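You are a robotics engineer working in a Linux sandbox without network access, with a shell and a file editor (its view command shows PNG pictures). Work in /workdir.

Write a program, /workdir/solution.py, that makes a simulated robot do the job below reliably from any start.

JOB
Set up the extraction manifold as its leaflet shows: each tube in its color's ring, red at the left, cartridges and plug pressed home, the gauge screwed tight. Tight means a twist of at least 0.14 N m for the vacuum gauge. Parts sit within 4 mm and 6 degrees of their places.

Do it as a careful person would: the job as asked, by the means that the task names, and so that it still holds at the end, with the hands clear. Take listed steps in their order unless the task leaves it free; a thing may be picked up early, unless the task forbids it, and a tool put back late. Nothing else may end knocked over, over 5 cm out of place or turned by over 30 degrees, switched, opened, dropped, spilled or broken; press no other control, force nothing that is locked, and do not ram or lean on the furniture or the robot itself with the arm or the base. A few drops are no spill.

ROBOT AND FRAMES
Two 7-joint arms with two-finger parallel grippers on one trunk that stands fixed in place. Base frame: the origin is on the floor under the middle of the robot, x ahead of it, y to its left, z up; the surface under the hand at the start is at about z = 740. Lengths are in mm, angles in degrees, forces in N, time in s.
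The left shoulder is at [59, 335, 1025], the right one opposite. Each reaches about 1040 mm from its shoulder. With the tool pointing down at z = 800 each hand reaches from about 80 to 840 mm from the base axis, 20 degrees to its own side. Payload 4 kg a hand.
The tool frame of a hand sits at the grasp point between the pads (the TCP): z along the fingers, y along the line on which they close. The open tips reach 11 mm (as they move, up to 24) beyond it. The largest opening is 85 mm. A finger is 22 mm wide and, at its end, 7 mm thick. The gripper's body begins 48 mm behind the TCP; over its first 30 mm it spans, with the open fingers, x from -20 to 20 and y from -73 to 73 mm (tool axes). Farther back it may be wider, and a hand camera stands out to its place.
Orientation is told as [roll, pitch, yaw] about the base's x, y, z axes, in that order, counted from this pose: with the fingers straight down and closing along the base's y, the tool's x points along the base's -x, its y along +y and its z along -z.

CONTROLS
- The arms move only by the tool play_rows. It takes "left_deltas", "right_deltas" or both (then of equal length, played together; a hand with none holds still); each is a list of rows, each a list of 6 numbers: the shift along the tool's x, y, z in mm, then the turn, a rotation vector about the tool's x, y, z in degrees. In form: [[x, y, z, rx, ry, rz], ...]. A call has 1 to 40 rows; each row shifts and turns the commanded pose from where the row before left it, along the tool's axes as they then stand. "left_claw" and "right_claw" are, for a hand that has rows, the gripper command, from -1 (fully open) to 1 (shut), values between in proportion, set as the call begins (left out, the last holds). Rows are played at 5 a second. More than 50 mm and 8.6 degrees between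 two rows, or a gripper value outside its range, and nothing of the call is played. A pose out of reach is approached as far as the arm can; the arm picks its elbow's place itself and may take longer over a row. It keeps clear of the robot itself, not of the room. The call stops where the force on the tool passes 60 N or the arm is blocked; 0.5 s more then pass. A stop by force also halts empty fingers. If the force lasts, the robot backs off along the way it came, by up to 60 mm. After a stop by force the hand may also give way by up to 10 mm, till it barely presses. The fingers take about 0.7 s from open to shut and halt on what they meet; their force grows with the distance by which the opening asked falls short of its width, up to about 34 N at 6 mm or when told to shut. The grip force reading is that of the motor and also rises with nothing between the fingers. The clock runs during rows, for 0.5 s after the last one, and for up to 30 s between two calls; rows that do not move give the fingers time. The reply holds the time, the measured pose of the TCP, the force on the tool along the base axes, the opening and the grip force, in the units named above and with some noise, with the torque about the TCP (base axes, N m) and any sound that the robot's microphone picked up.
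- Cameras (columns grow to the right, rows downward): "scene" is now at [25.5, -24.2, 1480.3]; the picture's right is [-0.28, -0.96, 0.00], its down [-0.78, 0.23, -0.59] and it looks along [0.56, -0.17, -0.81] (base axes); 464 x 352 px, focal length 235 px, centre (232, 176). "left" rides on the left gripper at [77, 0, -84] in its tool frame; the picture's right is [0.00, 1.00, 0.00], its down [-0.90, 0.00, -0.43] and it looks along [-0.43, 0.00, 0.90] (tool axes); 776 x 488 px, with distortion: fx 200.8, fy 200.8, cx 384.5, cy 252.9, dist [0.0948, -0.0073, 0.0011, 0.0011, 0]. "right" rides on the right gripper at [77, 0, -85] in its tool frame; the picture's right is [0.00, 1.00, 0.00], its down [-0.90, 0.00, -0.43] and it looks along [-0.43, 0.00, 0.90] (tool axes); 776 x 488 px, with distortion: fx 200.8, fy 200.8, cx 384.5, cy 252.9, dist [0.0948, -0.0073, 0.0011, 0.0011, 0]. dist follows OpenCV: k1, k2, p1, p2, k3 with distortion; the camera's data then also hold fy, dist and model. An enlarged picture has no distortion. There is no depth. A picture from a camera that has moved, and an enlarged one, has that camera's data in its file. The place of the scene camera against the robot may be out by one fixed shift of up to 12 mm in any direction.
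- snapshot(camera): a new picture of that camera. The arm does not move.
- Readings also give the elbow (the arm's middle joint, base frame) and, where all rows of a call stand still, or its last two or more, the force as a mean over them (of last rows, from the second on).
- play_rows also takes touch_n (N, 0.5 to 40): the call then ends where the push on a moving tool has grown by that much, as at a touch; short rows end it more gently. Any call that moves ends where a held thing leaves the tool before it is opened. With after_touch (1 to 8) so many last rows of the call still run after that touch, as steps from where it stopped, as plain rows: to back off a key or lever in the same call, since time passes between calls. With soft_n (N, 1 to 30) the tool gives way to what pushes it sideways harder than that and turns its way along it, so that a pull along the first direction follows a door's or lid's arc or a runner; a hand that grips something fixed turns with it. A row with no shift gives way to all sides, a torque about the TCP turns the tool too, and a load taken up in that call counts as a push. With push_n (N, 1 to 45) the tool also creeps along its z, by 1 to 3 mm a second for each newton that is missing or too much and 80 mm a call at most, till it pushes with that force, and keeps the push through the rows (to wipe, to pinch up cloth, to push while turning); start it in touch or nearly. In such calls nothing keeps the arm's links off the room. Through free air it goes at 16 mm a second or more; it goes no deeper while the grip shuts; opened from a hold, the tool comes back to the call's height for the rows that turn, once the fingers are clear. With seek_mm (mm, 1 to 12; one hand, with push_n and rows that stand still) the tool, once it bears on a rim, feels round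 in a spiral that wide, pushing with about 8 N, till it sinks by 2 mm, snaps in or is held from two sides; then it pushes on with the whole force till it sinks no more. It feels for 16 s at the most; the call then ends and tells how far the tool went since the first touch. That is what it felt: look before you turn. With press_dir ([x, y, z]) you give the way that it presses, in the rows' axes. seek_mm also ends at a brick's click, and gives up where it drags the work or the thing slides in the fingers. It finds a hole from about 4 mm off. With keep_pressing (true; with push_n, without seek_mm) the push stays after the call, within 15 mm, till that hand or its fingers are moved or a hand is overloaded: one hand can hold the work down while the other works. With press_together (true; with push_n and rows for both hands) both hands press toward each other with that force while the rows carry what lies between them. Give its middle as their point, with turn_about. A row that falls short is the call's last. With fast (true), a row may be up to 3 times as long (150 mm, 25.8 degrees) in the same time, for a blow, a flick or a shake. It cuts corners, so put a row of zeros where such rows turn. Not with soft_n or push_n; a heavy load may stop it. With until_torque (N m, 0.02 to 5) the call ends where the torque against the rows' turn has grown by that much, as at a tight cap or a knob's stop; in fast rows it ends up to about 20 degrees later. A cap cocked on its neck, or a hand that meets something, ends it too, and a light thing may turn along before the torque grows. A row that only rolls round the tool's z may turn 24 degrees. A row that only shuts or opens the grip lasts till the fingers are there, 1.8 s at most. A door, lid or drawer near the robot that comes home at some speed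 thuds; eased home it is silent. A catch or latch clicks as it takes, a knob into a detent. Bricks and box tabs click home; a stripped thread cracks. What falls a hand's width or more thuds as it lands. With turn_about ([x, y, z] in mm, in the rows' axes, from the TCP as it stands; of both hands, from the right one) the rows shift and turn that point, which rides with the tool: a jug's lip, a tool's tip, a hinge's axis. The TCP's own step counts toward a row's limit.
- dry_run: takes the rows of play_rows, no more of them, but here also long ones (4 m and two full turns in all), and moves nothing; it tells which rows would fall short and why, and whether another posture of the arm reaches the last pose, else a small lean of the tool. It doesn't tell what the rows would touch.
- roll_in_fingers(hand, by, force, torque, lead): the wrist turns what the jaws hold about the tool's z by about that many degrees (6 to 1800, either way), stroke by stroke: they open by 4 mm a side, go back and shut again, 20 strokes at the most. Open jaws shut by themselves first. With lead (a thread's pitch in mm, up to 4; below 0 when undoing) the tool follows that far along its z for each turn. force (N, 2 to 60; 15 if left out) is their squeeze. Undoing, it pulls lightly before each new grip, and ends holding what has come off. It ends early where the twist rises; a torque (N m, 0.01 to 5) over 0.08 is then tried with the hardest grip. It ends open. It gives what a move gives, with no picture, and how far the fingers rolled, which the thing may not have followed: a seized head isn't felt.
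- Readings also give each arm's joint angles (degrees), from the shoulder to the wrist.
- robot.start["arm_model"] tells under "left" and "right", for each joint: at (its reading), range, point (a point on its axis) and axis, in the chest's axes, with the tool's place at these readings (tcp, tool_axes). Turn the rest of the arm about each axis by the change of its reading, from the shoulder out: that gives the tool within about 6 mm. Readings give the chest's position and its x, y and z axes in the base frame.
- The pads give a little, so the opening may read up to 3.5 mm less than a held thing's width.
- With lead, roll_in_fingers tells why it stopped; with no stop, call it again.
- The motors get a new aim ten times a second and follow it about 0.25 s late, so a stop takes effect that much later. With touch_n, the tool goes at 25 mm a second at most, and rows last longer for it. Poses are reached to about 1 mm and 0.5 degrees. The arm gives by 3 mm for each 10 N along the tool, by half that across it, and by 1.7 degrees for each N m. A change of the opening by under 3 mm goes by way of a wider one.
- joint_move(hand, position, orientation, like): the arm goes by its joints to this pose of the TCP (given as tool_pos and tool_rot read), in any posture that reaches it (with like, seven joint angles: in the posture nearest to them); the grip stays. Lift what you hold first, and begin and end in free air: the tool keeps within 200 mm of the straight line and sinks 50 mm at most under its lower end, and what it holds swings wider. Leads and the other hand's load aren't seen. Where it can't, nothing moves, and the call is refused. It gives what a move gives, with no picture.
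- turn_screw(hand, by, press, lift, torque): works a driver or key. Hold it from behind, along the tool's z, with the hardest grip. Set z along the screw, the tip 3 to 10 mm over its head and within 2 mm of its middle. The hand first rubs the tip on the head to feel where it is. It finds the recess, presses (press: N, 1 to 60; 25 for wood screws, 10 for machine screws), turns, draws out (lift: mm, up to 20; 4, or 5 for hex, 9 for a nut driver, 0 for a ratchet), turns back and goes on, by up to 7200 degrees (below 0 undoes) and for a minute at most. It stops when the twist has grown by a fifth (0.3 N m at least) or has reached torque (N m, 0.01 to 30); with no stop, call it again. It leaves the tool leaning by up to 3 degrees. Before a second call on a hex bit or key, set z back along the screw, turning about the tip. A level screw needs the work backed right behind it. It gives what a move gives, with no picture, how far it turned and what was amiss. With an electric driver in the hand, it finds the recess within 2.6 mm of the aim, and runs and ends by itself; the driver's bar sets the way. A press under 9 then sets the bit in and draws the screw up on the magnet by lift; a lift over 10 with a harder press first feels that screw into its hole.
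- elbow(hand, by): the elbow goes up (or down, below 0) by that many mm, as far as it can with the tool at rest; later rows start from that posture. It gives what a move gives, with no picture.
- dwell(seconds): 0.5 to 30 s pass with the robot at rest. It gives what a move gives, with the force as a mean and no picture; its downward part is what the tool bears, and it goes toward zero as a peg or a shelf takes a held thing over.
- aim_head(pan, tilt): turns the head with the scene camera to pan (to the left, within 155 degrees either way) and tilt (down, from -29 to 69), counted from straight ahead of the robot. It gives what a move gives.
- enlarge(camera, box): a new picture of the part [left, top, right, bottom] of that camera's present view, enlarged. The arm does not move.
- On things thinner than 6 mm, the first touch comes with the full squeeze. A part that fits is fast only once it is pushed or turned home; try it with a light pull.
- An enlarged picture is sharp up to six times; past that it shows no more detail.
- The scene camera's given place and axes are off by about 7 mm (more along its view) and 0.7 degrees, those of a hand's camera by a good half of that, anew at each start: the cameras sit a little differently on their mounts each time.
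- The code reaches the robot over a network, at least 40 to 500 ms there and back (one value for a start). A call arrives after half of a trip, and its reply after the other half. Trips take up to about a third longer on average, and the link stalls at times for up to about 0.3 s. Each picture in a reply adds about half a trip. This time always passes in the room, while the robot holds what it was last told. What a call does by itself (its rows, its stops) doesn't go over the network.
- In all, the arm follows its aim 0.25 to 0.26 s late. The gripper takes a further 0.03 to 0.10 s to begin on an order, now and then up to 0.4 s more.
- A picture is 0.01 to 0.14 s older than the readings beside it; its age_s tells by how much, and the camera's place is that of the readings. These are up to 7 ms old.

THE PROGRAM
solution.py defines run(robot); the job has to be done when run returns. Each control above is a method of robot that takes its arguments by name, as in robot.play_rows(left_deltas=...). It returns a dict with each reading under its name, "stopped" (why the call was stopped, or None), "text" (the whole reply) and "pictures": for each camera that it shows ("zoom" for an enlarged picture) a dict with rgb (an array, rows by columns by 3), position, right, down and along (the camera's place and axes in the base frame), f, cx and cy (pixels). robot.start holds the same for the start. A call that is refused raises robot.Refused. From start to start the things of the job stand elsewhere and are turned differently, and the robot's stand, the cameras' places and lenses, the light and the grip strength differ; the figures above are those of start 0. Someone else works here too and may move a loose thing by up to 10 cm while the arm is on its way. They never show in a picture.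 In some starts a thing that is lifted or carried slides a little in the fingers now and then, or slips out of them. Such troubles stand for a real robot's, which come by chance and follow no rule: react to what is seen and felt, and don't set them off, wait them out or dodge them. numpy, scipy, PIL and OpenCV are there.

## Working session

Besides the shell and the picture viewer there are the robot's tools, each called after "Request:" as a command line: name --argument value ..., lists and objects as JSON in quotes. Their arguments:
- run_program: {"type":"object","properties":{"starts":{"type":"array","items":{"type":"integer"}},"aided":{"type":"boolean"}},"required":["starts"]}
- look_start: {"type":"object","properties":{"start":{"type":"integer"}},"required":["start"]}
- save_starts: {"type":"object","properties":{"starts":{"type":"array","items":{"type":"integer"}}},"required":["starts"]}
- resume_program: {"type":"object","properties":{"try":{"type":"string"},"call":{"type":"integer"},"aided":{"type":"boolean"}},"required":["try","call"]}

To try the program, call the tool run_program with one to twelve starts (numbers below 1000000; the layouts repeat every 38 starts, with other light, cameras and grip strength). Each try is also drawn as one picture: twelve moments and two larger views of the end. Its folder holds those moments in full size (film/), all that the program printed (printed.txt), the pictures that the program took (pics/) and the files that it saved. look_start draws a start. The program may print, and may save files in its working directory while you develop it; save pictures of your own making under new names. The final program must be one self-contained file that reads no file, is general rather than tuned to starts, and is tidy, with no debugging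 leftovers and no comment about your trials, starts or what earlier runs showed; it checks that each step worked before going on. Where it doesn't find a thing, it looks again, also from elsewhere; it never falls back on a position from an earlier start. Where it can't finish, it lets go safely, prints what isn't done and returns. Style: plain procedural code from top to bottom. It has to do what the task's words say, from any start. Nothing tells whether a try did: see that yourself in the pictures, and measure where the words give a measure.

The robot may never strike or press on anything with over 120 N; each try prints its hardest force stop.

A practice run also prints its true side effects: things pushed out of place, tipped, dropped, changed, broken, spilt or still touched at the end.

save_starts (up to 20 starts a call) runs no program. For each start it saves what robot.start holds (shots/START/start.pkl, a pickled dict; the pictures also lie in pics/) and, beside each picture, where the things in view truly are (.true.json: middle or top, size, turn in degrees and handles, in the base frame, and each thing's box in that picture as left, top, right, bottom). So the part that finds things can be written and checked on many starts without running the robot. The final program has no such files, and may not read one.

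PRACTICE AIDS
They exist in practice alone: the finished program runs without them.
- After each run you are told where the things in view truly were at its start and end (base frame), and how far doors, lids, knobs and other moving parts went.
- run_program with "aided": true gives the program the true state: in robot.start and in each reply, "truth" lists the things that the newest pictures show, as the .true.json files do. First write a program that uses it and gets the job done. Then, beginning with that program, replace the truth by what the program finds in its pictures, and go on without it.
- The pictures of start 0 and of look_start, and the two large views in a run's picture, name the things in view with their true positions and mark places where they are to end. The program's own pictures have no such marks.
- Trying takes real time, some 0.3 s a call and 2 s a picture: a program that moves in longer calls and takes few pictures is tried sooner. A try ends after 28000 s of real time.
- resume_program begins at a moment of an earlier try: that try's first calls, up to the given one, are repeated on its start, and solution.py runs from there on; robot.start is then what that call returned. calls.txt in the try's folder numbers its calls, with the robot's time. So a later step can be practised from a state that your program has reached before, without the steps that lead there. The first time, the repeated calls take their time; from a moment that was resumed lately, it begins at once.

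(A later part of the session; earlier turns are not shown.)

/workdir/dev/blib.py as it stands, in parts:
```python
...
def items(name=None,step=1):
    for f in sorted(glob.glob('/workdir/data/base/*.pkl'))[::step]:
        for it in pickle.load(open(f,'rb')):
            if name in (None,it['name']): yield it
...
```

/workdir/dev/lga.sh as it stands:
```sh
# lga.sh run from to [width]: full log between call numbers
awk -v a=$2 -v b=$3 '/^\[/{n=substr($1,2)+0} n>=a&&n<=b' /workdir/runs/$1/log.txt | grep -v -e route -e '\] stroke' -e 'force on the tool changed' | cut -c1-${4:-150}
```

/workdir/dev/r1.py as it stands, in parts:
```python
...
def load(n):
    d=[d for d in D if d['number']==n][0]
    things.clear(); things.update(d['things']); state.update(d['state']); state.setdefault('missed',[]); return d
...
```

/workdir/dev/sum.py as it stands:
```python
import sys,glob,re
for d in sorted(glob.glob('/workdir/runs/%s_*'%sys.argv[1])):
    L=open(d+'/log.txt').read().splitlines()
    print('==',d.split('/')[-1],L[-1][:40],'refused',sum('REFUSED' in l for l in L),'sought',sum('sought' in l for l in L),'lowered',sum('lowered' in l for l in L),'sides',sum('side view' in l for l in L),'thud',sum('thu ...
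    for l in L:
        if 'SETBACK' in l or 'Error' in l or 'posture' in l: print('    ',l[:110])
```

Request:
run_program --starts '[63,65,66,69,70,71,72,73,74,75,76,95]' --aided true

```text
start 63: the program ran to its end; ended at 931 s after 424 calls; force stops 0; side effects: none; picture: runs/028_start63/film.png
truly, at the start (base frame, mm): glass manifold tank middle [436.0, -182.0, 788.0], turned 6.0 degrees; tube rack middle [464.0, -396.0, 780.0], turned -56.0 degrees; manifold lid middle [737.0, -243.0, 767.0], turned -95.0 degrees; red collection tube middle [655.0, -2.0, 782.0], turned -90.0 degrees; yellow collection tube middle [567.0, -2.0, 782.0], turned -90.0 degrees; green collection tube middle [699.0, -2.0, 782.0], turned -90.0 degrees; blue collection tube middle [611.0, -2.0, 782.0], turned -90.0 degrees; extraction cartridge middle [508.0, -72.0, 749.0], turned -80.0 degrees; extraction cartridge middle [613.0, -48.0, 782.0], turned -90.0 degrees; extraction cartridge middle [657.0, -48.0, 782.0], turned -90.0 degrees; extraction cartridge middle [688.0, -116.0, 749.0], turned -87.0 degrees; vacuum gauge middle [721.0, 58.0, 758.0], turned 23.0 degrees; vent plug middle [787.0, -54.0, 754.0], turned 73.0 degrees; parts holder middle [659.0, -26.0, 756.0], turned -90.0 degrees
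truly, at the end (base frame, mm): glass manifold tank middle [436.0, -182.0, 788.0], turned 6.0 degrees; tube rack middle [409.0, -186.0, 794.0], turned 6.0 degrees; manifold lid middle [410.0, -185.0, 844.0], turned 5.0 degrees; red collection tube middle [352.0, -191.0, 795.0], turned 126.0 degrees; yellow collection tube middle [391.0, -188.0, 795.0], turned -130.0 degrees; green collection tube middle [428.0, -184.0, 795.0], turned -129.0 degrees; blue collection tube middle [466.0, -179.0, 795.0], turned -10.0 degrees; extraction cartridge middle [391.0, -186.0, 899.0], turned 171.0 degrees; extraction cartridge middle [354.0, -190.0, 899.0], turned -53.0 degrees; extraction cartridge middle [467.0, -179.0, 899.0], turned -48.0 degrees; extraction cartridge middle [429.0, -183.0, 899.0], turned 8.0 degrees; vacuum gauge middle [545.0, -198.0, 800.0], turned 125.0 degrees; vent plug middle [540.0, -146.0, 796.0], turned -12.0 degrees; blue t-shirt middle [518.0, 508.0, 784.0], its own corners (two of the hem, then the upper outer ends) [[612.0, 516.0, 744.0], [507.0, 488.0, 742.0], [598.0, 636.0, 752.0], [587.0, 448.0, 741.0]], the middle of its top edge [407.0, 540.0, 744.0], 12% lying open; cover nut middle [625.0, -772.0, 847.0], turned -90.0 degrees; pump head cover middle [625.0, -830.0, 838.0], turned -90.0 degrees
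The manifold is set up; the gauge is tight at 0.19 N m.

start 65: the program ran to its end; ended at 949 s after 464 calls; force stops 0; side effects: none; picture: runs/028_start65/film.png
truly, at the start (base frame, mm): glass manifold tank middle [444.0, -112.0, 788.0], turned -162.0 degrees; tube rack middle [514.0, -374.0, 780.0], turned -70.0 degrees; manifold lid middle [665.0, -90.0, 767.0], turned -90.0 degrees; red collection tube middle [605.0, 148.0, 782.0], turned -90.0 degrees; yellow collection tube middle [517.0, 148.0, 782.0], turned -90.0 degrees; green collection tube middle [649.0, 148.0, 782.0], turned -90.0 degrees; blue collection tube middle [561.0, 148.0, 782.0], turned -90.0 degrees; extraction cartridge middle [414.0, 28.0, 749.0], turned -149.0 degrees; extraction cartridge middle [586.0, 97.0, 782.0], turned -122.0 degrees; extraction cartridge middle [619.0, 43.0, 749.0], turned -100.0 degrees; extraction cartridge middle [651.0, 102.0, 782.0], turned -90.0 degrees; vacuum gauge middle [705.0, 167.0, 763.0], turned -139.0 degrees; vent plug middle [735.0, 15.0, 754.0], turned 141.0 degrees; parts holder middle [609.0, 124.0, 756.0], turned -90.0 degrees
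truly, at the end (base frame, mm): glass manifold tank middle [444.0, -112.0, 788.0], turned -162.0 degrees; tube rack middle [469.0, -104.0, 794.0], turned -162.0 degrees; manifold lid middle [470.0, -104.0, 844.0], turned 18.0 degrees; red collection tube middle [523.0, -86.0, 795.0], turned -87.0 degrees; yellow collection tube middle [486.0, -98.0, 795.0], turned -118.0 degrees; green collection tube middle [450.0, -110.0, 795.0], turned -11.0 degrees; blue collection tube middle [414.0, -122.0, 795.0], turned 2.0 degrees; extraction cartridge middle [488.0, -98.0, 899.0], turned -159.0 degrees; extraction cartridge middle [524.0, -87.0, 899.0], turned -115.0 degrees; extraction cartridge middle [415.0, -122.0, 899.0], turned -169.0 degrees; extraction cartridge middle [452.0, -110.0, 899.0], turned -65.0 degrees; vacuum gauge middle [334.0, -121.0, 800.0], turned -165.0 degrees; vent plug middle [351.0, -171.0, 796.0], turned 175.0 degrees; cover nut middle [575.0, -622.0, 847.0], turned -90.0 degrees; pump head cover middle [575.0, -680.0, 838.0], turned -90.0 degrees; rotor spider middle [569.0, -680.0, 833.0], turned -90.0 degrees
Trying again: the fingers did not get hold of the lid.
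The manifold is set up; the gauge is tight at 0.21 N m.

start 66: the program ran to its end; ended at 1884 s after 631 calls; force stops 0; side effects: none; picture: runs/028_start66/film.png
truly, at the start (base frame, mm): glass manifold tank middle [499.0, -206.0, 788.0], turned -89.0 degrees; tube rack middle [557.0, -436.0, 780.0], turned 0.0 degrees; manifold lid middle [648.0, -228.0, 767.0], turned -59.0 degrees; red collection tube middle [669.0, 99.0, 782.0], turned -90.0 degrees; yellow collection tube middle [581.0, 98.0, 782.0], turned -90.0 degrees; green collection tube middle [713.0, 99.0, 782.0], turned -90.0 degrees; blue collection tube middle [625.0, 98.0, 782.0], turned -90.0 degrees; extraction cartridge middle [463.0, 22.0, 749.0], turned 17.0 degrees; extraction cartridge middle [627.0, 52.0, 782.0], turned -90.0 degrees; extraction cartridge middle [582.0, -36.0, 749.0], turned 4.0 degrees; extraction cartridge middle [715.0, 52.0, 782.0], turned -90.0 degrees; vacuum gauge middle [795.0, 137.0, 758.0], turned -126.0 degrees; vent plug middle [720.0, 13.0, 754.0], turned -119.0 degrees; parts holder middle [673.0, 75.0, 756.0], turned -90.0 degrees
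truly, at the end (base frame, mm): glass manifold tank middle [499.0, -206.0, 788.0], turned -89.0 degrees; tube rack middle [497.0, -179.0, 794.0], turned -90.0 degrees; manifold lid middle [794.0, -112.0, 765.0], turned -89.0 degrees; red collection tube middle [498.0, -122.0, 795.0], turned -179.0 degrees; yellow collection tube middle [497.0, -160.0, 795.0], turned -134.0 degrees; green collection tube middle [497.0, -198.0, 795.0], turned 0.0 degrees; blue collection tube middle [498.0, -236.0, 795.0], turned -90.0 degrees; extraction cartridge middle [463.0, 22.0, 749.0], turned 17.0 degrees; extraction cartridge middle [627.0, 52.0, 782.0], turned -90.0 degrees; extraction cartridge middle [582.0, -36.0, 749.0], turned 4.0 degrees; extraction cartridge middle [715.0, 52.0, 782.0], turned -90.0 degrees; vacuum gauge middle [795.0, 137.0, 758.0], turned -126.0 degrees; vent plug middle [720.0, 13.0, 754.0], turned -119.0 degrees; cover nut middle [625.0, -672.0, 847.0], turned -90.0 degrees; blue t-shirt middle [518.0, 607.0, 784.0], its own corners (two of the hem, then the upper outer ends) [[612.0, 616.0, 744.0], [508.0, 588.0, 742.0], [599.0, 736.0, 752.0], [587.0, 547.0, 741.0]], the middle of its top edge [407.0, 640.0, 744.0], 12% lying open; pump head cover middle [625.0, -730.0, 838.0], turned -90.0 degrees
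Trying again: the lid has slipped out of the fingers.
Trying again: the arm was held up on its way.
Trying again: the lid is not in sight.
Trying again: the lid is not in sight.
Trying again: the lid is not in sight.
Trying again: the lid is not in sight.
Trying again: the lid is not in sight.
Trying again: the lid is not in sight.
Trying again: the lid is not in sight.
Trying again: the lid is not in sight.
Trying again: the lid is not in sight.
Trying again: the lid is not in sight.
Trying again: the lid is not in sight.
Trying again: the lid is not in sight.
Not done: the lid in its place, the cartridge 1 in its place, the cartridge 2 in its place, the cartridge 3 in its place, the cartridge 4 in its place, the plug in its place, the gauge in its place, the gauge screwed tight.

start 69: the program ran to its end; ended at 1034 s after 409 calls; force stops 0; side effects: none; picture: runs/028_start69/film.png
truly, at the start (base frame, mm): glass manifold tank middle [443.0, -127.0, 788.0], turned 152.0 degrees; tube rack middle [598.0, -399.0, 780.0], turned -7.0 degrees; manifold lid middle [708.0, -74.0, 767.0], turned 109.0 degrees; red collection tube middle [655.0, 148.0, 782.0], turned -90.0 degrees; yellow collection tube middle [567.0, 148.0, 782.0], turned -90.0 degrees; green collection tube middle [699.0, 148.0, 782.0], turned -90.0 degrees; blue collection tube middle [611.0, 148.0, 782.0], turned -90.0 degrees; extraction cartridge middle [448.0, 44.0, 749.0], turned 175.0 degrees; extraction cartridge middle [613.0, 102.0, 782.0], turned -90.0 degrees; extraction cartridge middle [657.0, 102.0, 782.0], turned -90.0 degrees; extraction cartridge middle [701.0, 102.0, 782.0], turned -90.0 degrees; vacuum gauge middle [750.0, 208.0, 758.0], turned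 -55.0 degrees; parts holder middle [659.0, 124.0, 756.0], turned -90.0 degrees
truly, at the end (base frame, mm): glass manifold tank middle [443.0, -127.0, 788.0], turned 152.0 degrees; tube rack middle [467.0, -139.0, 794.0], turned 151.0 degrees; manifold lid middle [467.0, -140.0, 844.0], turned 151.0 degrees; red collection tube middle [516.0, -166.0, 795.0], turned -134.0 degrees; yellow collection tube middle [484.0, -147.0, 795.0], turned -164.0 degrees; green collection tube middle [450.0, -129.0, 795.0], turned -164.0 degrees; blue collection tube middle [418.0, -111.0, 795.0], turned -44.0 degrees; extraction cartridge middle [484.0, -149.0, 899.0], turned -30.0 degrees; extraction cartridge middle [417.0, -113.0, 899.0], turned -64.0 degrees; extraction cartridge middle [517.0, -168.0, 899.0], turned -71.0 degrees; extraction cartridge middle [450.0, -131.0, 899.0], turned -86.0 degrees; vacuum gauge middle [361.0, -53.0, 800.0], turned -120.0 degrees; vent plug middle [337.0, -98.0, 796.0], turned 0.0 degrees; cover nut middle [625.0, -622.0, 847.0], turned -90.0 degrees; pump head cover middle [625.0, -680.0, 838.0], turned -90.0 degrees; rotor spider middle [619.0, -680.0, 833.0], turned -90.0 degrees
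The manifold is set up; the gauge is tight at 0.19 N m.

start 70: the program ran to its end; ended at 915 s after 414 calls; force stops 0; side effects: none; picture: runs/028_start70/film.png
truly, at the start (base frame, mm): glass manifold tank middle [516.0, -226.0, 788.0], turned 118.0 degrees; tube rack middle [546.0, -434.0, 780.0], turned 16.0 degrees; manifold lid middle [717.0, -248.0, 767.0], turned -98.0 degrees; red collection tube middle [610.0, 16.0, 782.0], turned -82.0 degrees; yellow collection tube middle [522.0, 4.0, 782.0], turned -82.0 degrees; green collection tube middle [653.0, 22.0, 782.0], turned -82.0 degrees; blue collection tube middle [566.0, 10.0, 782.0], turned -82.0 degrees; extraction cartridge middle [531.0, -42.0, 782.0], turned -82.0 degrees; extraction cartridge middle [574.0, -36.0, 782.0], turned -82.0 degrees; extraction cartridge middle [618.0, -29.0, 782.0], turned -82.0 degrees; extraction cartridge middle [675.0, -102.0, 749.0], turned -132.0 degrees; vacuum gauge middle [805.0, 18.0, 758.0], turned -71.0 degrees; vent plug middle [794.0, -143.0, 754.0], turned 70.0 degrees; parts holder middle [617.0, -7.0, 756.0], turned -82.0 degrees
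truly, at the end (base frame, mm): glass manifold tank middle [516.0, -226.0, 788.0], turned 119.0 degrees; tube rack middle [529.0, -250.0, 794.0], turned 118.0 degrees; manifold lid middle [528.0, -251.0, 844.0], turned -61.0 degrees; red collection tube middle [556.0, -300.0, 795.0], turned -114.0 degrees; yellow collection tube middle [539.0, -267.0, 795.0], turned -143.0 degrees; green collection tube middle [521.0, -233.0, 795.0], turned -83.0 degrees; blue collection tube middle [502.0, -200.0, 795.0], turned -69.0 degrees; extraction cartridge middle [556.0, -301.0, 899.0], turned -95.0 degrees; extraction cartridge middle [501.0, -201.0, 899.0], turned -86.0 degrees; extraction cartridge middle [537.0, -268.0, 899.0], turned -77.0 degrees; extraction cartridge middle [519.0, -234.0, 899.0], turned 135.0 degrees; vacuum gauge middle [488.0, -120.0, 800.0], turned -140.0 degrees; blue t-shirt middle [518.0, 508.0, 784.0], its own corners (two of the hem, then the upper outer ends) [[612.0, 516.0, 744.0], [507.0, 488.0, 742.0], [598.0, 636.0, 752.0], [587.0, 448.0, 741.0]], the middle of its top edge [407.0, 540.0, 744.0], 12% lying open; cover nut middle [625.0, -772.0, 847.0], turned -90.0 degrees; pump head cover middle [625.0, -830.0, 838.0], turned -90.0 degrees; rotor spider middle [619.0, -830.0, 833.0], turned -90.0 degrees
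The manifold is set up; the gauge is tight at 0.20 N m.

start 71: the program ran to its end; ended at 1045 s after 441 calls; force stops 0; side effects: none; picture: runs/028_start71/film.png
truly, at the start (base frame, mm): glass manifold tank middle [473.0, -148.0, 788.0], turned -158.0 degrees; tube rack middle [679.0, -349.0, 780.0], turned 59.0 degrees; manifold lid middle [712.0, -125.0, 767.0], turned 89.0 degrees; red collection tube middle [655.0, 148.0, 782.0], turned -90.0 degrees; yellow collection tube middle [567.0, 148.0, 782.0], turned -90.0 degrees; green collection tube middle [699.0, 148.0, 782.0], turned -90.0 degrees; blue collection tube middle [611.0, 148.0, 782.0], turned -90.0 degrees; extraction cartridge middle [493.0, -13.0, 749.0], turned -69.0 degrees; extraction cartridge middle [625.0, 50.0, 751.0], turned 172.0 degrees; extraction cartridge middle [662.0, 34.0, 749.0], turned -14.0 degrees; extraction cartridge middle [706.0, 71.0, 751.0], turned 127.0 degrees; vacuum gauge middle [803.0, 221.0, 758.0], turned 139.0 degrees; vent plug middle [780.0, 72.0, 754.0], turned 11.0 degrees; parts holder middle [659.0, 124.0, 756.0], turned -90.0 degrees
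truly, at the end (base frame, mm): glass manifold tank middle [473.0, -148.0, 788.0], turned -158.0 degrees; tube rack middle [498.0, -137.0, 794.0], turned -158.0 degrees; manifold lid middle [498.0, -138.0, 844.0], turned 22.0 degrees; red collection tube middle [551.0, -115.0, 795.0], turned -67.0 degrees; yellow collection tube middle [516.0, -130.0, 795.0], turned -113.0 degrees; green collection tube middle [481.0, -144.0, 795.0], turned -7.0 degrees; blue collection tube middle [446.0, -158.0, 795.0], turned 96.0 degrees; extraction cartridge middle [551.0, -117.0, 899.0], turned -175.0 degrees; extraction cartridge middle [515.0, -131.0, 899.0], turned -157.0 degrees; extraction cartridge middle [445.0, -160.0, 899.0], turned -156.0 degrees; extraction cartridge middle [480.0, -145.0, 899.0], turned 7.0 degrees; vacuum gauge middle [364.0, -164.0, 800.0], turned 125.0 degrees; vent plug middle [384.0, -212.0, 796.0], turned -13.0 degrees; cover nut middle [625.0, -622.0, 847.0], turned -90.0 degrees; pump head cover middle [625.0, -680.0, 838.0], turned -90.0 degrees; rotor spider middle [619.0, -680.0, 833.0], turned -90.0 degrees
The manifold is set up; the gauge is tight at 0.19 N m.

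start 72: the program ran to its end; ended at 1186 s after 467 calls; force stops 0; side effects: none; picture: runs/028_start72/film.png
truly, at the start (base frame, mm): glass manifold tank middle [530.0, -251.0, 788.0], turned 91.0 degrees; tube rack middle [454.0, -501.0, 780.0], turned 16.0 degrees; manifold lid middle [704.0, -272.0, 767.0], turned -68.0 degrees; red collection tube middle [660.0, 9.0, 782.0], turned -88.0 degrees; yellow collection tube middle [572.0, 6.0, 782.0], turned -88.0 degrees; green collection tube middle [704.0, 11.0, 782.0], turned -88.0 degrees; blue collection tube middle [616.0, 8.0, 782.0], turned -88.0 degrees; extraction cartridge middle [432.0, -27.0, 749.0], turned -17.0 degrees; extraction cartridge middle [620.0, -39.0, 782.0], turned -88.0 degrees; extraction cartridge middle [664.0, -36.0, 782.0], turned -88.0 degrees; extraction cartridge middle [715.0, -66.0, 752.0], turned -35.0 degrees; vacuum gauge middle [745.0, 78.0, 758.0], turned 171.0 degrees; vent plug middle [766.0, -1.0, 759.0], turned -61.0 degrees; parts holder middle [665.0, -15.0, 756.0], turned -88.0 degrees
truly, at the end (base frame, mm): glass manifold tank middle [530.0, -251.0, 788.0], turned 91.0 degrees; tube rack middle [532.0, -276.0, 794.0], turned 91.0 degrees; manifold lid middle [530.0, -277.0, 844.0], turned -90.0 degrees; red collection tube middle [532.0, -334.0, 795.0], turned -133.0 degrees; yellow collection tube middle [532.0, -296.0, 795.0], turned -132.0 degrees; green collection tube middle [532.0, -258.0, 795.0], turned -131.0 degrees; blue collection tube middle [531.0, -220.0, 795.0], turned -102.0 degrees; extraction cartridge middle [531.0, -334.0, 899.0], turned 164.0 degrees; extraction cartridge middle [531.0, -296.0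, 899.0], turned -131.0 degrees; extraction cartridge middle [530.0, -220.0, 899.0], turned -134.0 degrees; extraction cartridge middle [530.0, -258.0, 899.0], turned 104.0 degrees; vacuum gauge middle [554.0, -143.0, 800.0], turned 107.0 degrees; vent plug middle [502.0, -144.0, 796.0], turned -105.0 degrees; blue t-shirt middle [518.0, 508.0, 784.0], its own corners (two of the hem, then the upper outer ends) [[612.0, 516.0, 744.0], [507.0, 488.0, 742.0], [598.0, 636.0, 752.0], [587.0, 448.0, 741.0]], the middle of its top edge [407.0, 540.0, 744.0], 12% lying open; cover nut middle [625.0, -772.0, 847.0], turned -90.0 degrees; pump head cover middle [625.0, -830.0, 838.0], turned -90.0 degrees
Trying again: the cartridge 4 has slipped out of the fingers.
The manifold is set up; the gauge is tight at 0.20 N m.

start 73: the program ran to its end; ended at 879 s after 414 calls; force stops 0; side effects: none; picture: runs/028_start73/film.png
truly, at the start (base frame, mm): glass manifold tank middle [517.0, -299.0, 788.0], turned -87.0 degrees; tube rack middle [679.0, -510.0, 780.0], turned 62.0 degrees; manifold lid middle [676.0, -281.0, 767.0], turned -81.0 degrees; red collection tube middle [655.0, -2.0, 782.0], turned -90.0 degrees; yellow collection tube middle [567.0, -2.0, 782.0], turned -90.0 degrees; green collection tube middle [699.0, -2.0, 782.0], turned -90.0 degrees; blue collection tube middle [611.0, -2.0, 782.0], turned -90.0 degrees; extraction cartridge middle [492.0, -90.0, 749.0], turned -125.0 degrees; extraction cartridge middle [613.0, -49.0, 782.0], turned -90.0 degrees; extraction cartridge middle [657.0, -48.0, 782.0], turned -90.0 degrees; extraction cartridge middle [727.0, -121.0, 749.0], turned -100.0 degrees; vacuum gauge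 middle [739.0, 47.0, 758.0], turned 22.0 degrees; vent plug middle [776.0, -81.0, 754.0], turned -1.0 degrees; parts holder middle [659.0, -26.0, 756.0], turned -90.0 degrees; manifold leaflet middle [914.0, -286.0, 873.0], turned -86.0 degrees
truly, at the end (base frame, mm): glass manifold tank middle [517.0, -300.0, 788.0], turned -87.0 degrees; tube rack middle [514.0, -272.0, 794.0], turned -86.0 degrees; manifold lid middle [515.0, -274.0, 844.0], turned -87.0 degrees; red collection tube middle [511.0, -214.0, 795.0], turned -152.0 degrees; yellow collection tube middle [513.0, -253.0, 795.0], turned -152.0 degrees; green collection tube middle [516.0, -290.0, 795.0], turned -131.0 degrees; blue collection tube middle [518.0, -329.0, 795.0], turned -86.0 degrees; extraction cartridge middle [516.0, -293.0, 899.0], turned -176.0 degrees; extraction cartridge middle [518.0, -331.0, 899.0], turned -147.0 degrees; extraction cartridge middle [514.0, -255.0, 899.0], turned -143.0 degrees; extraction cartridge middle [512.0, -217.0, 899.0], turned 42.0 degrees; vacuum gauge middle [497.0, -408.0, 800.0], turned 34.0 degrees; vent plug middle [549.0, -405.0, 796.0], turned 17.0 degrees; blue t-shirt middle [518.0, 507.0, 784.0], its own corners (two of the hem, then the upper outer ends) [[612.0, 516.0, 744.0], [508.0, 488.0, 742.0], [599.0, 636.0, 752.0], [587.0, 447.0, 741.0]], the middle of its top edge [407.0, 540.0, 744.0], 12% lying open; cover nut middle [625.0, -772.0, 847.0], turned -90.0 degrees; pump head cover middle [625.0, -830.0, 838.0], turned -90.0 degrees
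The manifold is set up; the gauge is tight at 0.21 N m.

start 74: the program ran to its end; ended at 1066 s after 449 calls; force stops 0; side effects: none; picture: runs/028_start74/film.png
truly, at the start (base frame, mm): glass manifold tank middle [501.0, -231.0, 788.0], turned 135.0 degrees; tube rack middle [674.0, -474.0, 780.0], turned 79.0 degrees; manifold lid middle [733.0, -246.0, 767.0], turned -101.0 degrees; red collection tube middle [648.0, 82.0, 782.0], turned -91.0 degrees; yellow collection tube middle [560.0, 82.0, 782.0], turned -91.0 degrees; green collection tube middle [692.0, 81.0, 782.0], turned -91.0 degrees; blue collection tube middle [604.0, 82.0, 782.0], turned -91.0 degrees; extraction cartridge middle [514.0, 13.0, 749.0], turned 46.0 degrees; extraction cartridge middle [578.0, -61.0, 749.0], turned -70.0 degrees; extraction cartridge middle [650.0, 36.0, 782.0], turned -91.0 degrees; extraction cartridge middle [702.0, -92.0, 749.0], turned -106.0 degrees; vacuum gauge middle [789.0, 100.0, 758.0], turned 44.0 degrees; vent plug middle [769.0, -55.0, 754.0], turned -128.0 degrees; parts holder middle [652.0, 58.0, 756.0], turned -91.0 degrees; cover nut middle [625.0, -722.0, 847.0], turned -90.0 degrees; blue t-shirt middle [518.0, 558.0, 784.0], its own corners (two of the hem, then the upper outer ends) [[612.0, 566.0, 744.0], [507.0, 538.0, 742.0], [598.0, 686.0, 752.0], [587.0, 498.0, 741.0]], the middle of its top edge [407.0, 590.0, 744.0], 12% lying open
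truly, at the end (base frame, mm): glass manifold tank middle [501.0, -231.0, 788.0], turned 135.0 degrees; tube rack middle [519.0, -251.0, 794.0], turned 135.0 degrees; manifold lid middle [519.0, -250.0, 844.0], turned -45.0 degrees; red collection tube middle [561.0, -291.0, 795.0], turned -105.0 degrees; yellow collection tube middle [533.0, -263.0, 795.0], turned -90.0 degrees; green collection tube middle [506.0, -238.0, 795.0], turned 165.0 degrees; blue collection tube middle [479.0, -211.0, 795.0], turned -61.0 degrees; extraction cartridge middle [532.0, -264.0, 899.0], turned 45.0 degrees; extraction cartridge middle [505.0, -237.0, 899.0], turned 164.0 degrees; extraction cartridge middle [559.0, -290.0, 899.0], turned -139.0 degrees; extraction cartridge middle [479.0, -210.0, 899.0], turned 168.0 degrees; vacuum gauge middle [443.0, -137.0, 800.0], turned -32.0 degrees; vent plug middle [406.0, -174.0, 796.0], turned 155.0 degrees; blue t-shirt middle [518.0, 558.0, 784.0], its own corners (two of the hem, then the upper outer ends) [[612.0, 566.0, 744.0], [507.0, 538.0, 742.0], [598.0, 686.0, 752.0], [587.0, 498.0, 741.0]], the middle of its top edge [407.0, 590.0, 744.0], 12% lying open; cover nut middle [625.0, -722.0, 847.0], turned -90.0 degrees; pump head cover middle [625.0, -780.0, 838.0], turned -90.0 degrees
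The manifold is set up; the gauge is tight at 0.50 N m.

start 75: the program crashed; ended at 697 s after 310 calls; force stops 0; side effects: none; picture: runs/028_start75/film.png
truly, at the start (base frame, mm): glass manifold tank middle [497.0, -196.0, 788.0], turned -155.0 degrees; tube rack middle [557.0, -387.0, 780.0], turned 174.0 degrees; manifold lid middle [717.0, -152.0, 767.0], turned -85.0 degrees; red collection tube middle [619.0, 168.0, 782.0], turned -96.0 degrees; yellow collection tube middle [532.0, 177.0, 782.0], turned -96.0 degrees; green collection tube middle [663.0, 163.0, 782.0], turned -96.0 degrees; blue collection tube middle [576.0, 173.0, 782.0], turned -96.0 degrees; extraction cartridge middle [436.0, -11.0, 749.0], turned -168.0 degrees; extraction cartridge middle [573.0, 126.0, 782.0], turned -96.0 degrees; extraction cartridge middle [700.0, 3.0, 749.0], turned 87.0 degrees; extraction cartridge middle [660.0, 117.0, 782.0], turned -96.0 degrees; vacuum gauge middle [809.0, 149.0, 758.0], turned 76.0 degrees; parts holder middle [621.0, 143.0, 756.0], turned -96.0 degrees
truly, at the end (base frame, mm): glass manifold tank middle [497.0, -196.0, 788.0], turned -155.0 degrees; tube rack middle [521.0, -186.0, 794.0], turned -155.0 degrees; manifold lid middle [521.0, -186.0, 844.0], turned -155.0 degrees; red collection tube middle [572.0, -162.0, 795.0], turned -101.0 degrees; yellow collection tube middle [538.0, -178.0, 795.0], turned -117.0 degrees; green collection tube middle [504.0, -194.0, 795.0], turned -82.0 degrees; blue collection tube middle [469.0, -210.0, 795.0], turned 19.0 degrees; extraction cartridge middle [469.0, -210.0, 899.0], turned 159.0 degrees; extraction cartridge middle [572.0, -162.0,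 899.0], turned -95.0 degrees; extraction cartridge middle [538.0, -178.0, 899.0], turned 21.0 degrees; extraction cartridge middle [504.0, -194.0, 899.0], turned -69.0 degrees; vacuum gauge middle [359.0, -176.0, 760.0], turned 141.0 degrees; vent plug middle [411.0, -265.0, 796.0], turned -66.0 degrees; cover nut middle [625.0, -622.0, 847.0], turned -90.0 degrees; pump head cover middle [625.0, -680.0, 838.0], turned -90.0 degrees; rotor spider middle [619.0, -680.0, 833.0], turned -90.0 degrees
Trying again: the gauge has slid in the fingers.
Traceback (most recent call last):
  File "solution.py", line 1876, in run
    try: plain_run(Spy(robot))
         ~~~~~~~~~^^^^^^^^^^^^
  File "solution.py", line 1829, in run
    advance(next(names for names in steps if names))
    ~~~~~~~^^^^^^^^^^^^^^^^^^^^^^^^^^^^^^^^^^^^^^^^^
  File "solution.py", line 1712, in advance
    elif state["misses"] >= 3 or not seat_held():
                                     ~~~~~~~~~^^
  File "solution.py", line 1623, in seat_held
    tool = bring_over(seats[k], joints, kind["base"], kind["rise"])
  File "solution.py", line 1483, in bring_over
    slid = track_held([view, *beside], tool_pose(hand))
  File "solution.py", line 800, in track_held
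    kind = "held " + kind_of(state["held"])
                     ~~~~~~~^^^^^^^^^^^^^^^
  File "solution.py", line 279, in kind_of
    return name.rstrip(" 1234")
           ^^^^^^^^^^^
AttributeError: 'NoneType' object has no attribute 'rstrip'

start 76: the program ran to its end; ended at 1126 s after 518 calls; force stops 0; side effects: none; picture: runs/028_start76/film.png
truly, at the start (base frame, mm): glass manifold tank middle [553.0, -139.0, 788.0], turned -84.0 degrees; tube rack middle [501.0, -419.0, 780.0], turned -116.0 degrees; manifold lid middle [685.0, -145.0, 767.0], turned -85.0 degrees; red collection tube middle [613.0, 111.0, 782.0], turned -95.0 degrees; yellow collection tube middle [525.0, 119.0, 782.0], turned -95.0 degrees; green collection tube middle [656.0, 107.0, 782.0], turned -95.0 degrees; blue collection tube middle [569.0, 115.0, 782.0], turned -95.0 degrees; extraction cartridge middle [379.0, -71.0, 749.0], turned -80.0 degrees; extraction cartridge middle [567.0, 68.0, 782.0], turned -95.0 degrees; extraction cartridge middle [611.0, 65.0, 782.0], turned -95.0 degrees; extraction cartridge middle [701.0, -8.0, 749.0], turned 111.0 degrees; vacuum gauge middle [706.0, 103.0, 770.0], turned -95.0 degrees; parts holder middle [614.0, 87.0, 756.0], turned -95.0 degrees
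truly, at the end (base frame, mm): glass manifold tank middle [553.0, -139.0, 788.0], turned -84.0 degrees; tube rack middle [550.0, -112.0, 794.0], turned -84.0 degrees; manifold lid middle [550.0, -112.0, 844.0], turned -84.0 degrees; red collection tube middle [545.0, -55.0, 795.0], turned -89.0 degrees; yellow collection tube middle [547.0, -93.0, 795.0], turned -135.0 degrees; green collection tube middle [551.0, -131.0, 795.0], turned -134.0 degrees; blue collection tube middle [556.0, -169.0, 795.0], turned -89.0 degrees; extraction cartridge middle [544.0, -55.0, 899.0], turned -8.0 degrees; extraction cartridge middle [556.0, -168.0, 899.0], turned -132.0 degrees; extraction cartridge middle [548.0, -93.0, 899.0], turned -131.0 degrees; extraction cartridge middle [552.0, -130.0, 899.0], turned 52.0 degrees; vacuum gauge middle [539.0, -248.0, 800.0], turned -14.0 degrees; vent plug middle [590.0, -242.0, 796.0], turned -92.0 degrees; cover nut middle [575.0, -672.0, 847.0], turned -90.0 degrees; pump head cover middle [575.0, -730.0, 838.0], turned -90.0 degrees; blue t-shirt middle [468.0, 608.0, 784.0], its own corners (two of the hem, then the upper outer ends) [[562.0, 616.0, 744.0], [457.0, 588.0, 742.0], [548.0, 736.0, 752.0], [537.0, 548.0, 741.0]], the middle of its top edge [357.0, 640.0, 744.0], 12% lying open
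Trying again: the plug has moved.
The manifold is set up; the gauge is tight at 0.23 N m.

start 95: the program ran to its end; ended at 996 s after 429 calls; force stops 0; side effects: none; picture: runs/028_start95/film.png
truly, at the start (base frame, mm): glass manifold tank middle [453.0, -250.0, 788.0], turned -145.0 degrees; tube rack middle [494.0, -514.0, 780.0], turned 98.0 degrees; manifold lid middle [647.0, -273.0, 767.0], turned -84.0 degrees; red collection tube middle [605.0, -2.0, 782.0], turned -90.0 degrees; yellow collection tube middle [517.0, -2.0, 782.0], turned -90.0 degrees; green collection tube middle [649.0, -2.0, 782.0], turned -90.0 degrees; blue collection tube middle [561.0, -2.0, 782.0], turned -90.0 degrees; extraction cartridge middle [422.0, -12.0, 749.0], turned 97.0 degrees; extraction cartridge middle [563.0, -48.0, 782.0], turned -90.0 degrees; extraction cartridge middle [607.0, -48.0, 782.0], turned -90.0 degrees; extraction cartridge middle [661.0, -82.0, 752.0], turned -56.0 degrees; vacuum gauge middle [735.0, 30.0, 758.0], turned -53.0 degrees; vent plug middle [740.0, -33.0, 754.0], turned -157.0 degrees; parts holder middle [609.0, -26.0, 756.0], turned -90.0 degrees; manifold leaflet middle [830.0, -341.0, 873.0], turned -94.0 degrees
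truly, at the end (base frame, mm): glass manifold tank middle [452.0, -250.0, 788.0], turned -146.0 degrees; tube rack middle [473.0, -234.0, 794.0], turned -145.0 degrees; manifold lid middle [475.0, -234.0, 844.0], turned -146.0 degrees; red collection tube middle [520.0, -202.0, 795.0], turned -85.0 degrees; yellow collection tube middle [488.0, -224.0, 795.0], turned -83.0 degrees; green collection tube middle [457.0, -245.0, 795.0], turned -145.0 degrees; blue collection tube middle [426.0, -267.0, 795.0], turned -145.0 degrees; extraction cartridge middle [428.0, -266.0, 899.0], turned 171.0 degrees; extraction cartridge middle [459.0, -244.0, 899.0], turned -92.0 degrees; extraction cartridge middle [522.0, -201.0, 899.0], turned -89.0 degrees; extraction cartridge middle [491.0, -223.0, 899.0], turned 34.0 degrees; vacuum gauge middle [349.0, -289.0, 800.0], turned -57.0 degrees; vent plug middle [379.0, -331.0, 796.0], turned -30.0 degrees; blue t-shirt middle [468.0, 508.0, 784.0], its own corners (two of the hem, then the upper outer ends) [[562.0, 516.0, 744.0], [457.0, 488.0, 742.0], [548.0, 636.0, 752.0], [537.0, 448.0, 741.0]], the middle of its top edge [357.0, 540.0, 744.0], 12% lying open; cover nut middle [575.0, -772.0, 847.0], turned -90.0 degrees; pump head cover middle [575.0, -830.0, 838.0], turned -90.0 degrees
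The manifold is set up; the gauge is tight at 0.19 N m.
```

```bash
cd /workdir; python dev/sum.py 028 | grep -v "not in sight"; echo; sh dev/lga.sh 028_start66 140 215 170 | grep -v '^  ' | grep -v -e 'refresh .*tube' -e '\]     ' -e 'refresh cart' -e 'refresh plug' -e 'refresh gauge' | head -50
```

```text
== 028_start63 [423 931] END cpu 68 12 0.19262863026596 refused 1 sought 0 lowered 12 sides 12 thud 0
== 028_start65 [464 949] END cpu 65 12 0.20939025290269 refused 0 sought 0 lowered 12 sides 12 thud 0
     [145 328] SETBACK the fingers did not get hold of the lid
== 028_start66 [631 1884] END cpu 132 5 None refused 0 sought 0 lowered 5 sides 5 thud 1
     [162 436] SETBACK the lid has slipped out of the fingers
     [163 437] posture [  1.5  45.6 -19.1  59.   13.9  77.3 -77.4] [  34.2   24.7   64.3   81.   -26.5   77.2 -160.
     [163 437] SETBACK the arm was held up on its way
== 028_start69 [409 1033] END cpu 79 12 0.1919651276274 refused 0 sought 0 lowered 12 sides 12 thud 0
== 028_start70 [414 915] END cpu 62 12 0.20157370563976 refused 0 sought 0 lowered 12 sides 12 thud 0
== 028_start71 [441 1045] END cpu 79 12 0.1908152558452 refused 0 sought 0 lowered 13 sides 13 thud 0
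== 028_start72 [466 1186] END cpu 82 12 0.1960062166133 refused 1 sought 0 lowered 13 sides 13 thud 1
     [241 623] SETBACK the cartridge 4 has slipped out of the fingers
== 028_start73 [414 879] END cpu 56 12 0.20612538810410 refused 0 sought 0 lowered 12 sides 12 thud 0
== 028_start74 [449 1066] END cpu 59 12 0.5019464779896 refused 0 sought 0 lowered 12 sides 12 thud 0
== 028_start75  refused 3 sought 0 lowered 11 sides 12 thud 1
     [300 683] SETBACK the gauge has slid in the fingers
     AttributeError: 'NoneType' object has no attribute 'rstrip'
== 028_start76 [517 1126] END cpu 90 12 0.2256158896877 refused 1 sought 0 lowered 14 sides 14 thud 0
     [307 714] SETBACK the plug has moved
== 028_start95 [429 996] END cpu 67 12 0.19338933569447 refused 0 sought 0 lowered 12 sides 12 thud 0

[142 396] side view 0.61 [ 591.9  -51.9 1066.9] tilt 48
[144 396] held held blue tube [[1.09, 1.0], [1.47, 0.54]] [42 -8  6 12 40 42 41 14  0 -4] 0 [ 0.2 -0.9 -0.3 -0.5 -0.3  0.1] 143
[144 396] track rack [[0.67, 0.33], [1.05, 0.58]] [-0.6 -1.1  0.1] 143
[147 408] lowered -0.3 off [-0.   0.3] [ 0.  -0.9  1. ] True
[151 412] confirm blue tube 1.03 1.00 [ 0.1 -0.6 -0.2 -0.2  0.1  0. ] 151
[151 412] PICK lid right cost 0.7 w 26.0 tilt 0 part [ 648.3 -227.7  740.1] pitch 0
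[157 423] track lid [[1.02, 0.85]] [0.4 0.4 0. ] 157
[159 430] at lid [ 0.5  0.7 -0.   0.1  0.1  0.1] [-0.1 -0.1 -0.3] opening 38.0
[160 431] grip 26.0 40.8 [-0.5 -0.5  0.9]
[161 434] put cost 0.5
[162 436]   ! ['heard: thud'] 
[162 436] SETBACK the lid has slipped out of the fingers
[163 437]   ! [] stopped (right hand): the held thing left the tool; the commanded pose is now the measured one
[163 437] posture [  1.5  45.6 -19.1  59.   13.9  77.3 -77.4] [  34.2   24.7   64.3   81.   -26.5   77.2 -160.6]
[163 437] SETBACK the arm was held up on its way
[181 489] refresh tank [[1.0, 4.78]]
[181 489] refresh holder [[1.04, 5.78]]
[181 489] refresh rack [[1.0, 1.13], [0.99, 1.09]]
[181 489] refresh lid [[0.13, 5.69]]
[181 489] search gauge [(0.35, [502.0, -170.0, 791.0]), (0.33, [754.0, -85.0, 769.0]), (0.32, [531.0, -316.0, 762.0]), (0.29, [761.0, -79.0, 760.0]), (0.29, [524.0, -327.
[181 489] survey 0 missing ['lid', 'gauge'] 
[201 549] refresh tank [[1.03, 7.32]]
[201 549] refresh holder [[1.01, 10.57]]
[201 549] refresh rack [[1.01, 1.88], [1.0, 1.88]]
[201 549] refresh lid [[0.09, 8.66]]
[201 549] search gauge [(0.34, [542.0, 496.0, 775.0]), (0.3, [507.0, -165.0, 799.0]), (0.29, [536.0, -318.0, 764.0]), (0.28, [561.0, -673.0, 772.0]), (0.27, [527.0, -332.
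[201 549] survey 1 missing ['lid', 'gauge'] 
[201 549] SETBACK the lid is not in sight
```

View /workdir/runs/028_start66/film.png

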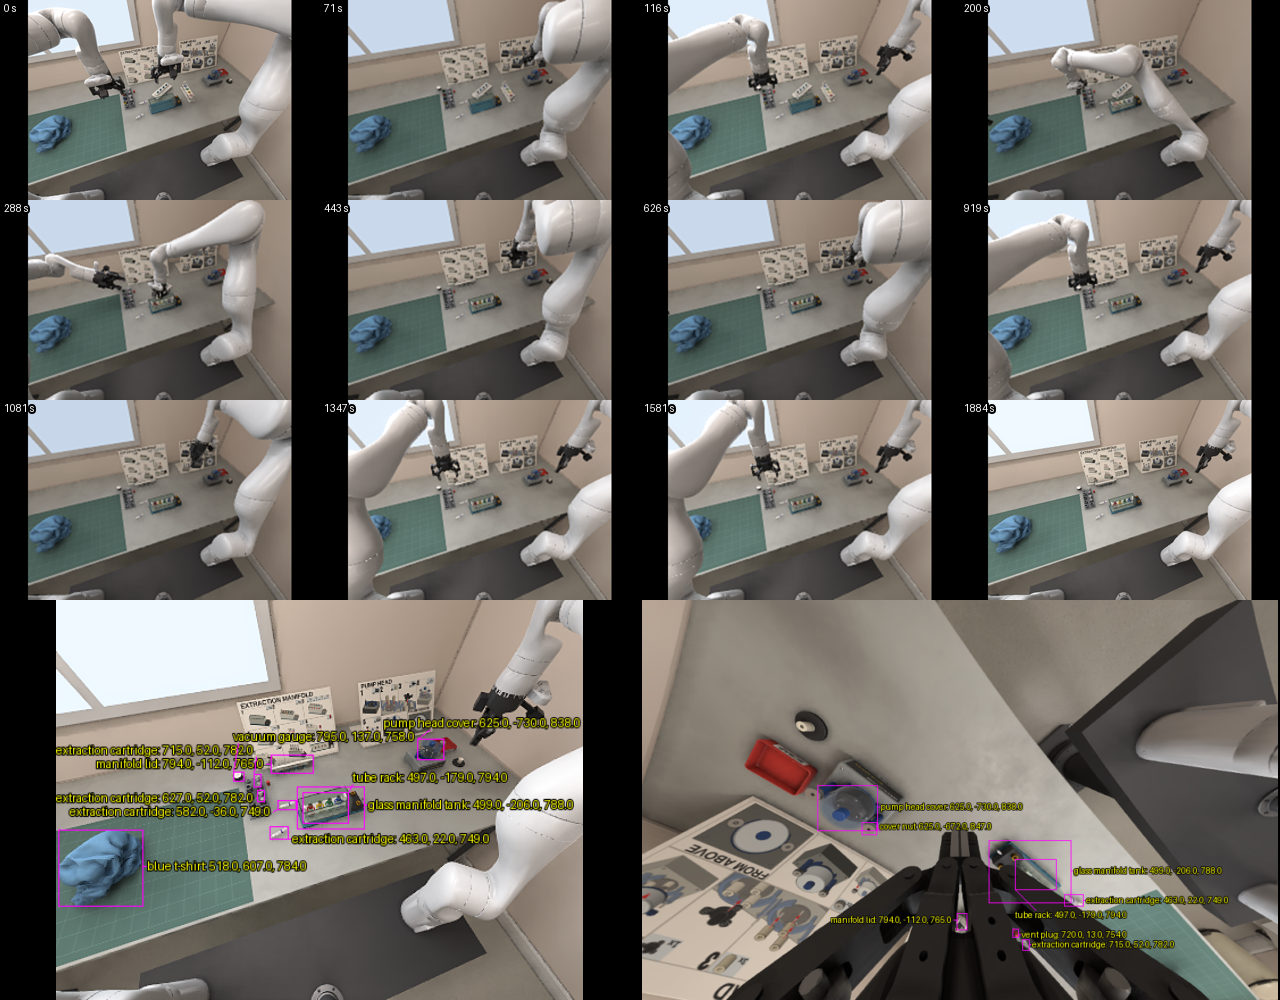

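```bash
cd /workdir; export OMP_NUM_THREADS=1 OPENBLAS_NUM_THREADS=1; cat > /tmp/q.py <<'EOF'
import pickle,numpy as np
D=pickle.load(open('/workdir/runs/028_start66/dumps.pkl','rb'))
print([d['number'] for d in D if 150<d['number']<205])
for d in D:
    if 150<d['number']<175:
        t=d['truth']
        if isinstance(t,dict): t=sum([x if isinstance(x,list) else [] for x in t.values()],[])
        print(d['number'],[{k:v for k,v in x.items() if k!='box'} for x in t if 'manifold lid' in x['name']][:1])
EOF
python /tmp/q.py; sed -n 158,168p runs/028_start66/calls.txt | cut -c1-220; grep -A16 'survey 0' runs/028_start66/log.txt | head -17 | cut -c1-80;  grep 'search gauge' runs/028_start66/log.txt | head -2| cut -c1-200
```

```text
[151, 157, 165, 168, 170, 172, 175, 177, 179, 181, 185, 188, 190, 192, 195, 197, 199, 201, 204]
151 [{'name': 'manifold lid', 'centre': [648.0, -228.0, 767.0], 'size': [200.0, 74.0, 54.0], 'yaw': -59.0, 'tilt': 0, 'foot_top_z': [740.0, 794.0]}]
157 [{'name': 'manifold lid', 'centre': [648.0, -228.0, 767.0], 'size': [200.0, 74.0, 54.0], 'yaw': -59.0, 'tilt': 0, 'foot_top_z': [740.0, 794.0]}]
165 [{'name': 'manifold lid', 'centre': [794.0, -112.0, 765.0], 'size': [200.0, 74.0, 54.0], 'yaw': -89.0, 'tilt': 139, 'foot_top_z': [720.0, 810.0]}]
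168 [{'name': 'manifold lid', 'centre': [794.0, -112.0, 765.0], 'size': [200.0, 74.0, 54.0], 'yaw': -89.0, 'tilt': 139, 'foot_top_z': [720.0, 810.0]}]
170 [{'name': 'manifold lid', 'centre': [794.0, -112.0, 765.0], 'size': [200.0, 74.0, 54.0], 'yaw': -89.0, 'tilt': 139, 'foot_top_z': [720.0, 810.0]}]
172 [{'name': 'manifold lid', 'centre': [794.0, -112.0, 765.0], 'size': [200.0, 74.0, 54.0], 'yaw': -89.0, 'tilt': 139, 'foot_top_z': [720.0, 810.0]}]
158 426.6 s play_rows
159 429.7 s play_rows
160 431.3 s play_rows
161 433.8 s play_rows
162 435.8 s joint_move
163 437.0 s joint_move
164 442.2 s joint_move
165 442.6 s enlarge
166 448.8 s joint_move
167 454.6 s joint_move
168 455.0 s enlarge
[18 49] survey 0 missing ['gauge'] 
  leaflet [ 825.1 -158.   744.5] 60 0 
  tank [ 498.2 -178.5  740. ] 0 -89 
  holder [673.7  74.6 740. ] 0 -90 
  rack [ 556.9 -435.4  739.8] 0 -0 
  lid [ 648.4 -227.7  740. ] 0 121 
  red tube [668.9  98.5 745.2] 0 0 
  yellow tube [581.7  98.8 744.8] 0 0 
  green tube [712.7  98.7 745. ] 0 0 
  blue tube [624.9  98.7 745.1] 0 0 
  cartridge 1 [624.6  52.9 744.7] 4 -18 
  cartridge 2 [713.7  52.1 744.7] 3 -1 
  cartridge 3 [579.6   1.2 747.5] 87 -86 
  cartridge 4 [452.   57.6 747. ] 87 -73 
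  plug [719.6  13.4 739.9] 0 0
[18 49] route 0
[19 66] route 0
[18 49] search gauge [(0.34, [837.0, -23.0, 773.0]), (0.34, [835.0, -22.0, 774.0]), (0.34, [832.0, -24.0, 777.0]), (0.32, [524.0, -334.0, 762.0]), (0.29, [530.0, -322.0, 758.0]), (0.28, [827.0, -24.0,
[37 119] search gauge [(0.44, [833.0, -638.0, 787.0]), (0.44, [833.0, -638.0, 787.0]), (0.44, [835.0, -638.0, 785.0]), (0.4, [836.0, -24.0, 771.0]), (0.35, [531.0, -320.0, 759.0]), (0.32, [524.0, -332
```

```bash
cd /workdir; sh dev/lga.sh 028_start75 283 315 170 | grep -v '^  ' | head -24; sed -n 300,311p runs/028_start75/calls.txt; echo; sh dev/lga.sh 028_start72 228 262 170 | grep -v '^  ' | grep -v -e 'refresh' -e '\]     ' | head -14; echo; grep -H -e "slipped out" -e "has slid" runs/0[12]*/log.txt | cut -c6-100; ls -d runs/0[12]*/log.txt | wc -l
```

```text
[288 653] track gauge [[1.26, 1.0]] [ 0.7 -1.1  0. ] 288
[290 658] at gauge [-0.   0.1  0.4  0.   0.2 -0.2] [ 0.2  0.5 -0.3] opening 52.0
[291 660] grip 39.7 43.0 [0.8 0.6 0. ]
[292 662] put cost 1.9
[293 664] REFUSED left [   8.7   45.4    0.7   43.   -12.2   75.4 -143.4] [ 54.3  43.8 -39.9  53.7  45.9  86.7  99.1] [ 357.9 -223.7 1037.1]
[293 664] REFUSED left [   8.7   45.4    0.7   43.   -12.2   75.4 -143.4] [ 31.5  44.6 -19.6  48.3  16.8  81.1 -22.1] [ 569.9  -63.2 1011.5]
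[298 683] side view 0.95 [ 350.3 -508.4  964. ] tilt 58
[300 683] held held gauge [[1.06, 1.0], [1.07, 0.64]] [ 1  9  7 10 42 42 42 16  6  1] 6 [ 9.  -0.9 13.6  1.1  0.2 -0.2] 299
[300 683] track tank [[1.11, 0.57], [0.99, 0.7]] [ 0.8 -0.3 -0. ] 299
[300 683] SETBACK the gauge has slid in the fingers
[300 683] put cost 1.4
[305 695]   ! ['heard: thud'] stopped (left hand): the held thing left the tool; the commanded pose is now the measured one
[307 697] Traceback (most recent call last):
AttributeError: 'NoneType' object has no attribute 'rstrip'

300 683.5 s enlarge
301 686.2 s joint_move
302 687.4 s joint_move
303 689.8 s joint_move
304 691.1 s joint_move
305 694.9 s joint_move
306 697.0 s joint_move
307 697.0 s enlarge

[235 605] track cartridge 4 [[1.56, 1.0]] [ 0.2 -0.6 -0. ] 235
[237 612] at cartridge 4 [ 0.1 -0.  -0.3 -0.   0.   0. ] [ 0.1 -0.4  0.3] opening 34.0
[238 613] grip 20.8 37.6 [ 0.4 -0.4  1. ]
[239 616] put cost 1.9
[240 619] REFUSED right [ 22.2  33.5  25.6  63.2 -42.6  69.1  62.6] [-48.3  33.8 -24.3  72.5 -40.1 104.1 -64.9] [ 487.1 -368.3 1145.8]
[241 623]   ! ['heard: thud'] stopped (right hand): the held thing left the tool; the commanded pose is now the measured one
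[241 623] SETBACK the cartridge 4 has slipped out of the fingers
[258 675] search cartridge [(1.07, [784.0, -342.0, 749.0]), (1.07, [784.0, -342.0, 748.0]), (1.06, [783.0, -342.0, 749.0]), (0.79, [784.0, -341.0, 749.0]), (0.53, [779.0,
[258 675] survey 0 missing [] 
[258 675] PICK cartridge 4 right cost 10.9 w 15.6 tilt 13 part [ 758.9 -386.6  745.7] pitch 100

018_start22/log.txt:[30 82] SETBACK the rack has slid in the fingers
018_start22/log.txt:[292 614] SETBACK the cartridge 4 has slid in the fingers
018_start22/log.txt:[294 617] SETBACK the cartridge 4 has slid in the fingers
018_start27/log.txt:[86 205] SETBACK the green tube has slid in the fingers
020_start22/log.txt:[191 432] SETBACK the cartridge 3 has slipped out of the fingers
020_start22/log.txt:[275 657] SETBACK the cartridge 4 has slid in the fingers
020_start22/log.txt:[289 698] SETBACK the cartridge 4 has slid in the fingers
020_start22/log.txt:[304 740] SETBACK the cartridge 4 has slid in the fingers
020_start22/log.txt:[307 747] SETBACK the cartridge 4 has slid in the fingers
020_start27/log.txt:[91 214] SETBACK the green tube has slid in the fingers
021_start22/log.txt:[221 480] SETBACK the cartridge 1 has slid in the fingers
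022_start41/log.txt:[33 95] SETBACK the rack has slid in the fingers
022_start44/log.txt:[328 788] SETBACK the gauge has slid in the fingers
022_start48/log.txt:[28 91] SETBACK the rack has slipped out of the fingers
022_start50/log.txt:[197 488] SETBACK the cartridge 3 has slid in the fingers
022_start50/log.txt:[265 688] SETBACK the cartridge 1 has slid in the fingers
022_start55/log.txt:[213 485] SETBACK the cartridge 2 has slid in the fingers
022_start64/log.txt:[188 438] SETBACK the cartridge 2 has slipped out of the fingers
022_start64/log.txt:[347 813] SETBACK the gauge has slid in the fingers
022_start67/log.txt:[222 512] SETBACK the cartridge 3 has slid in the fingers
022_start67/log.txt:[227 522] SETBACK the cartridge 3 has slid in the fingers
023_start42/log.txt:[235 544] SETBACK the cartridge 3 has slid in the fingers
023_start44/log.txt:[33 100] SETBACK the rack has slid in the fingers
023_start53/log.txt:[159 422] SETBACK the cartridge 4 has slid in the fingers
027_start58/log.txt:[56 168] SETBACK the rack has slid in the fingers
028_start66/log.txt:[162 436] SETBACK the lid has slipped out of the fingers
028_start72/log.txt:[241 623] SETBACK the cartridge 4 has slipped out of the fingers
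028_start75/log.txt:[300 683] SETBACK the gauge has slid in the fingers
82
```

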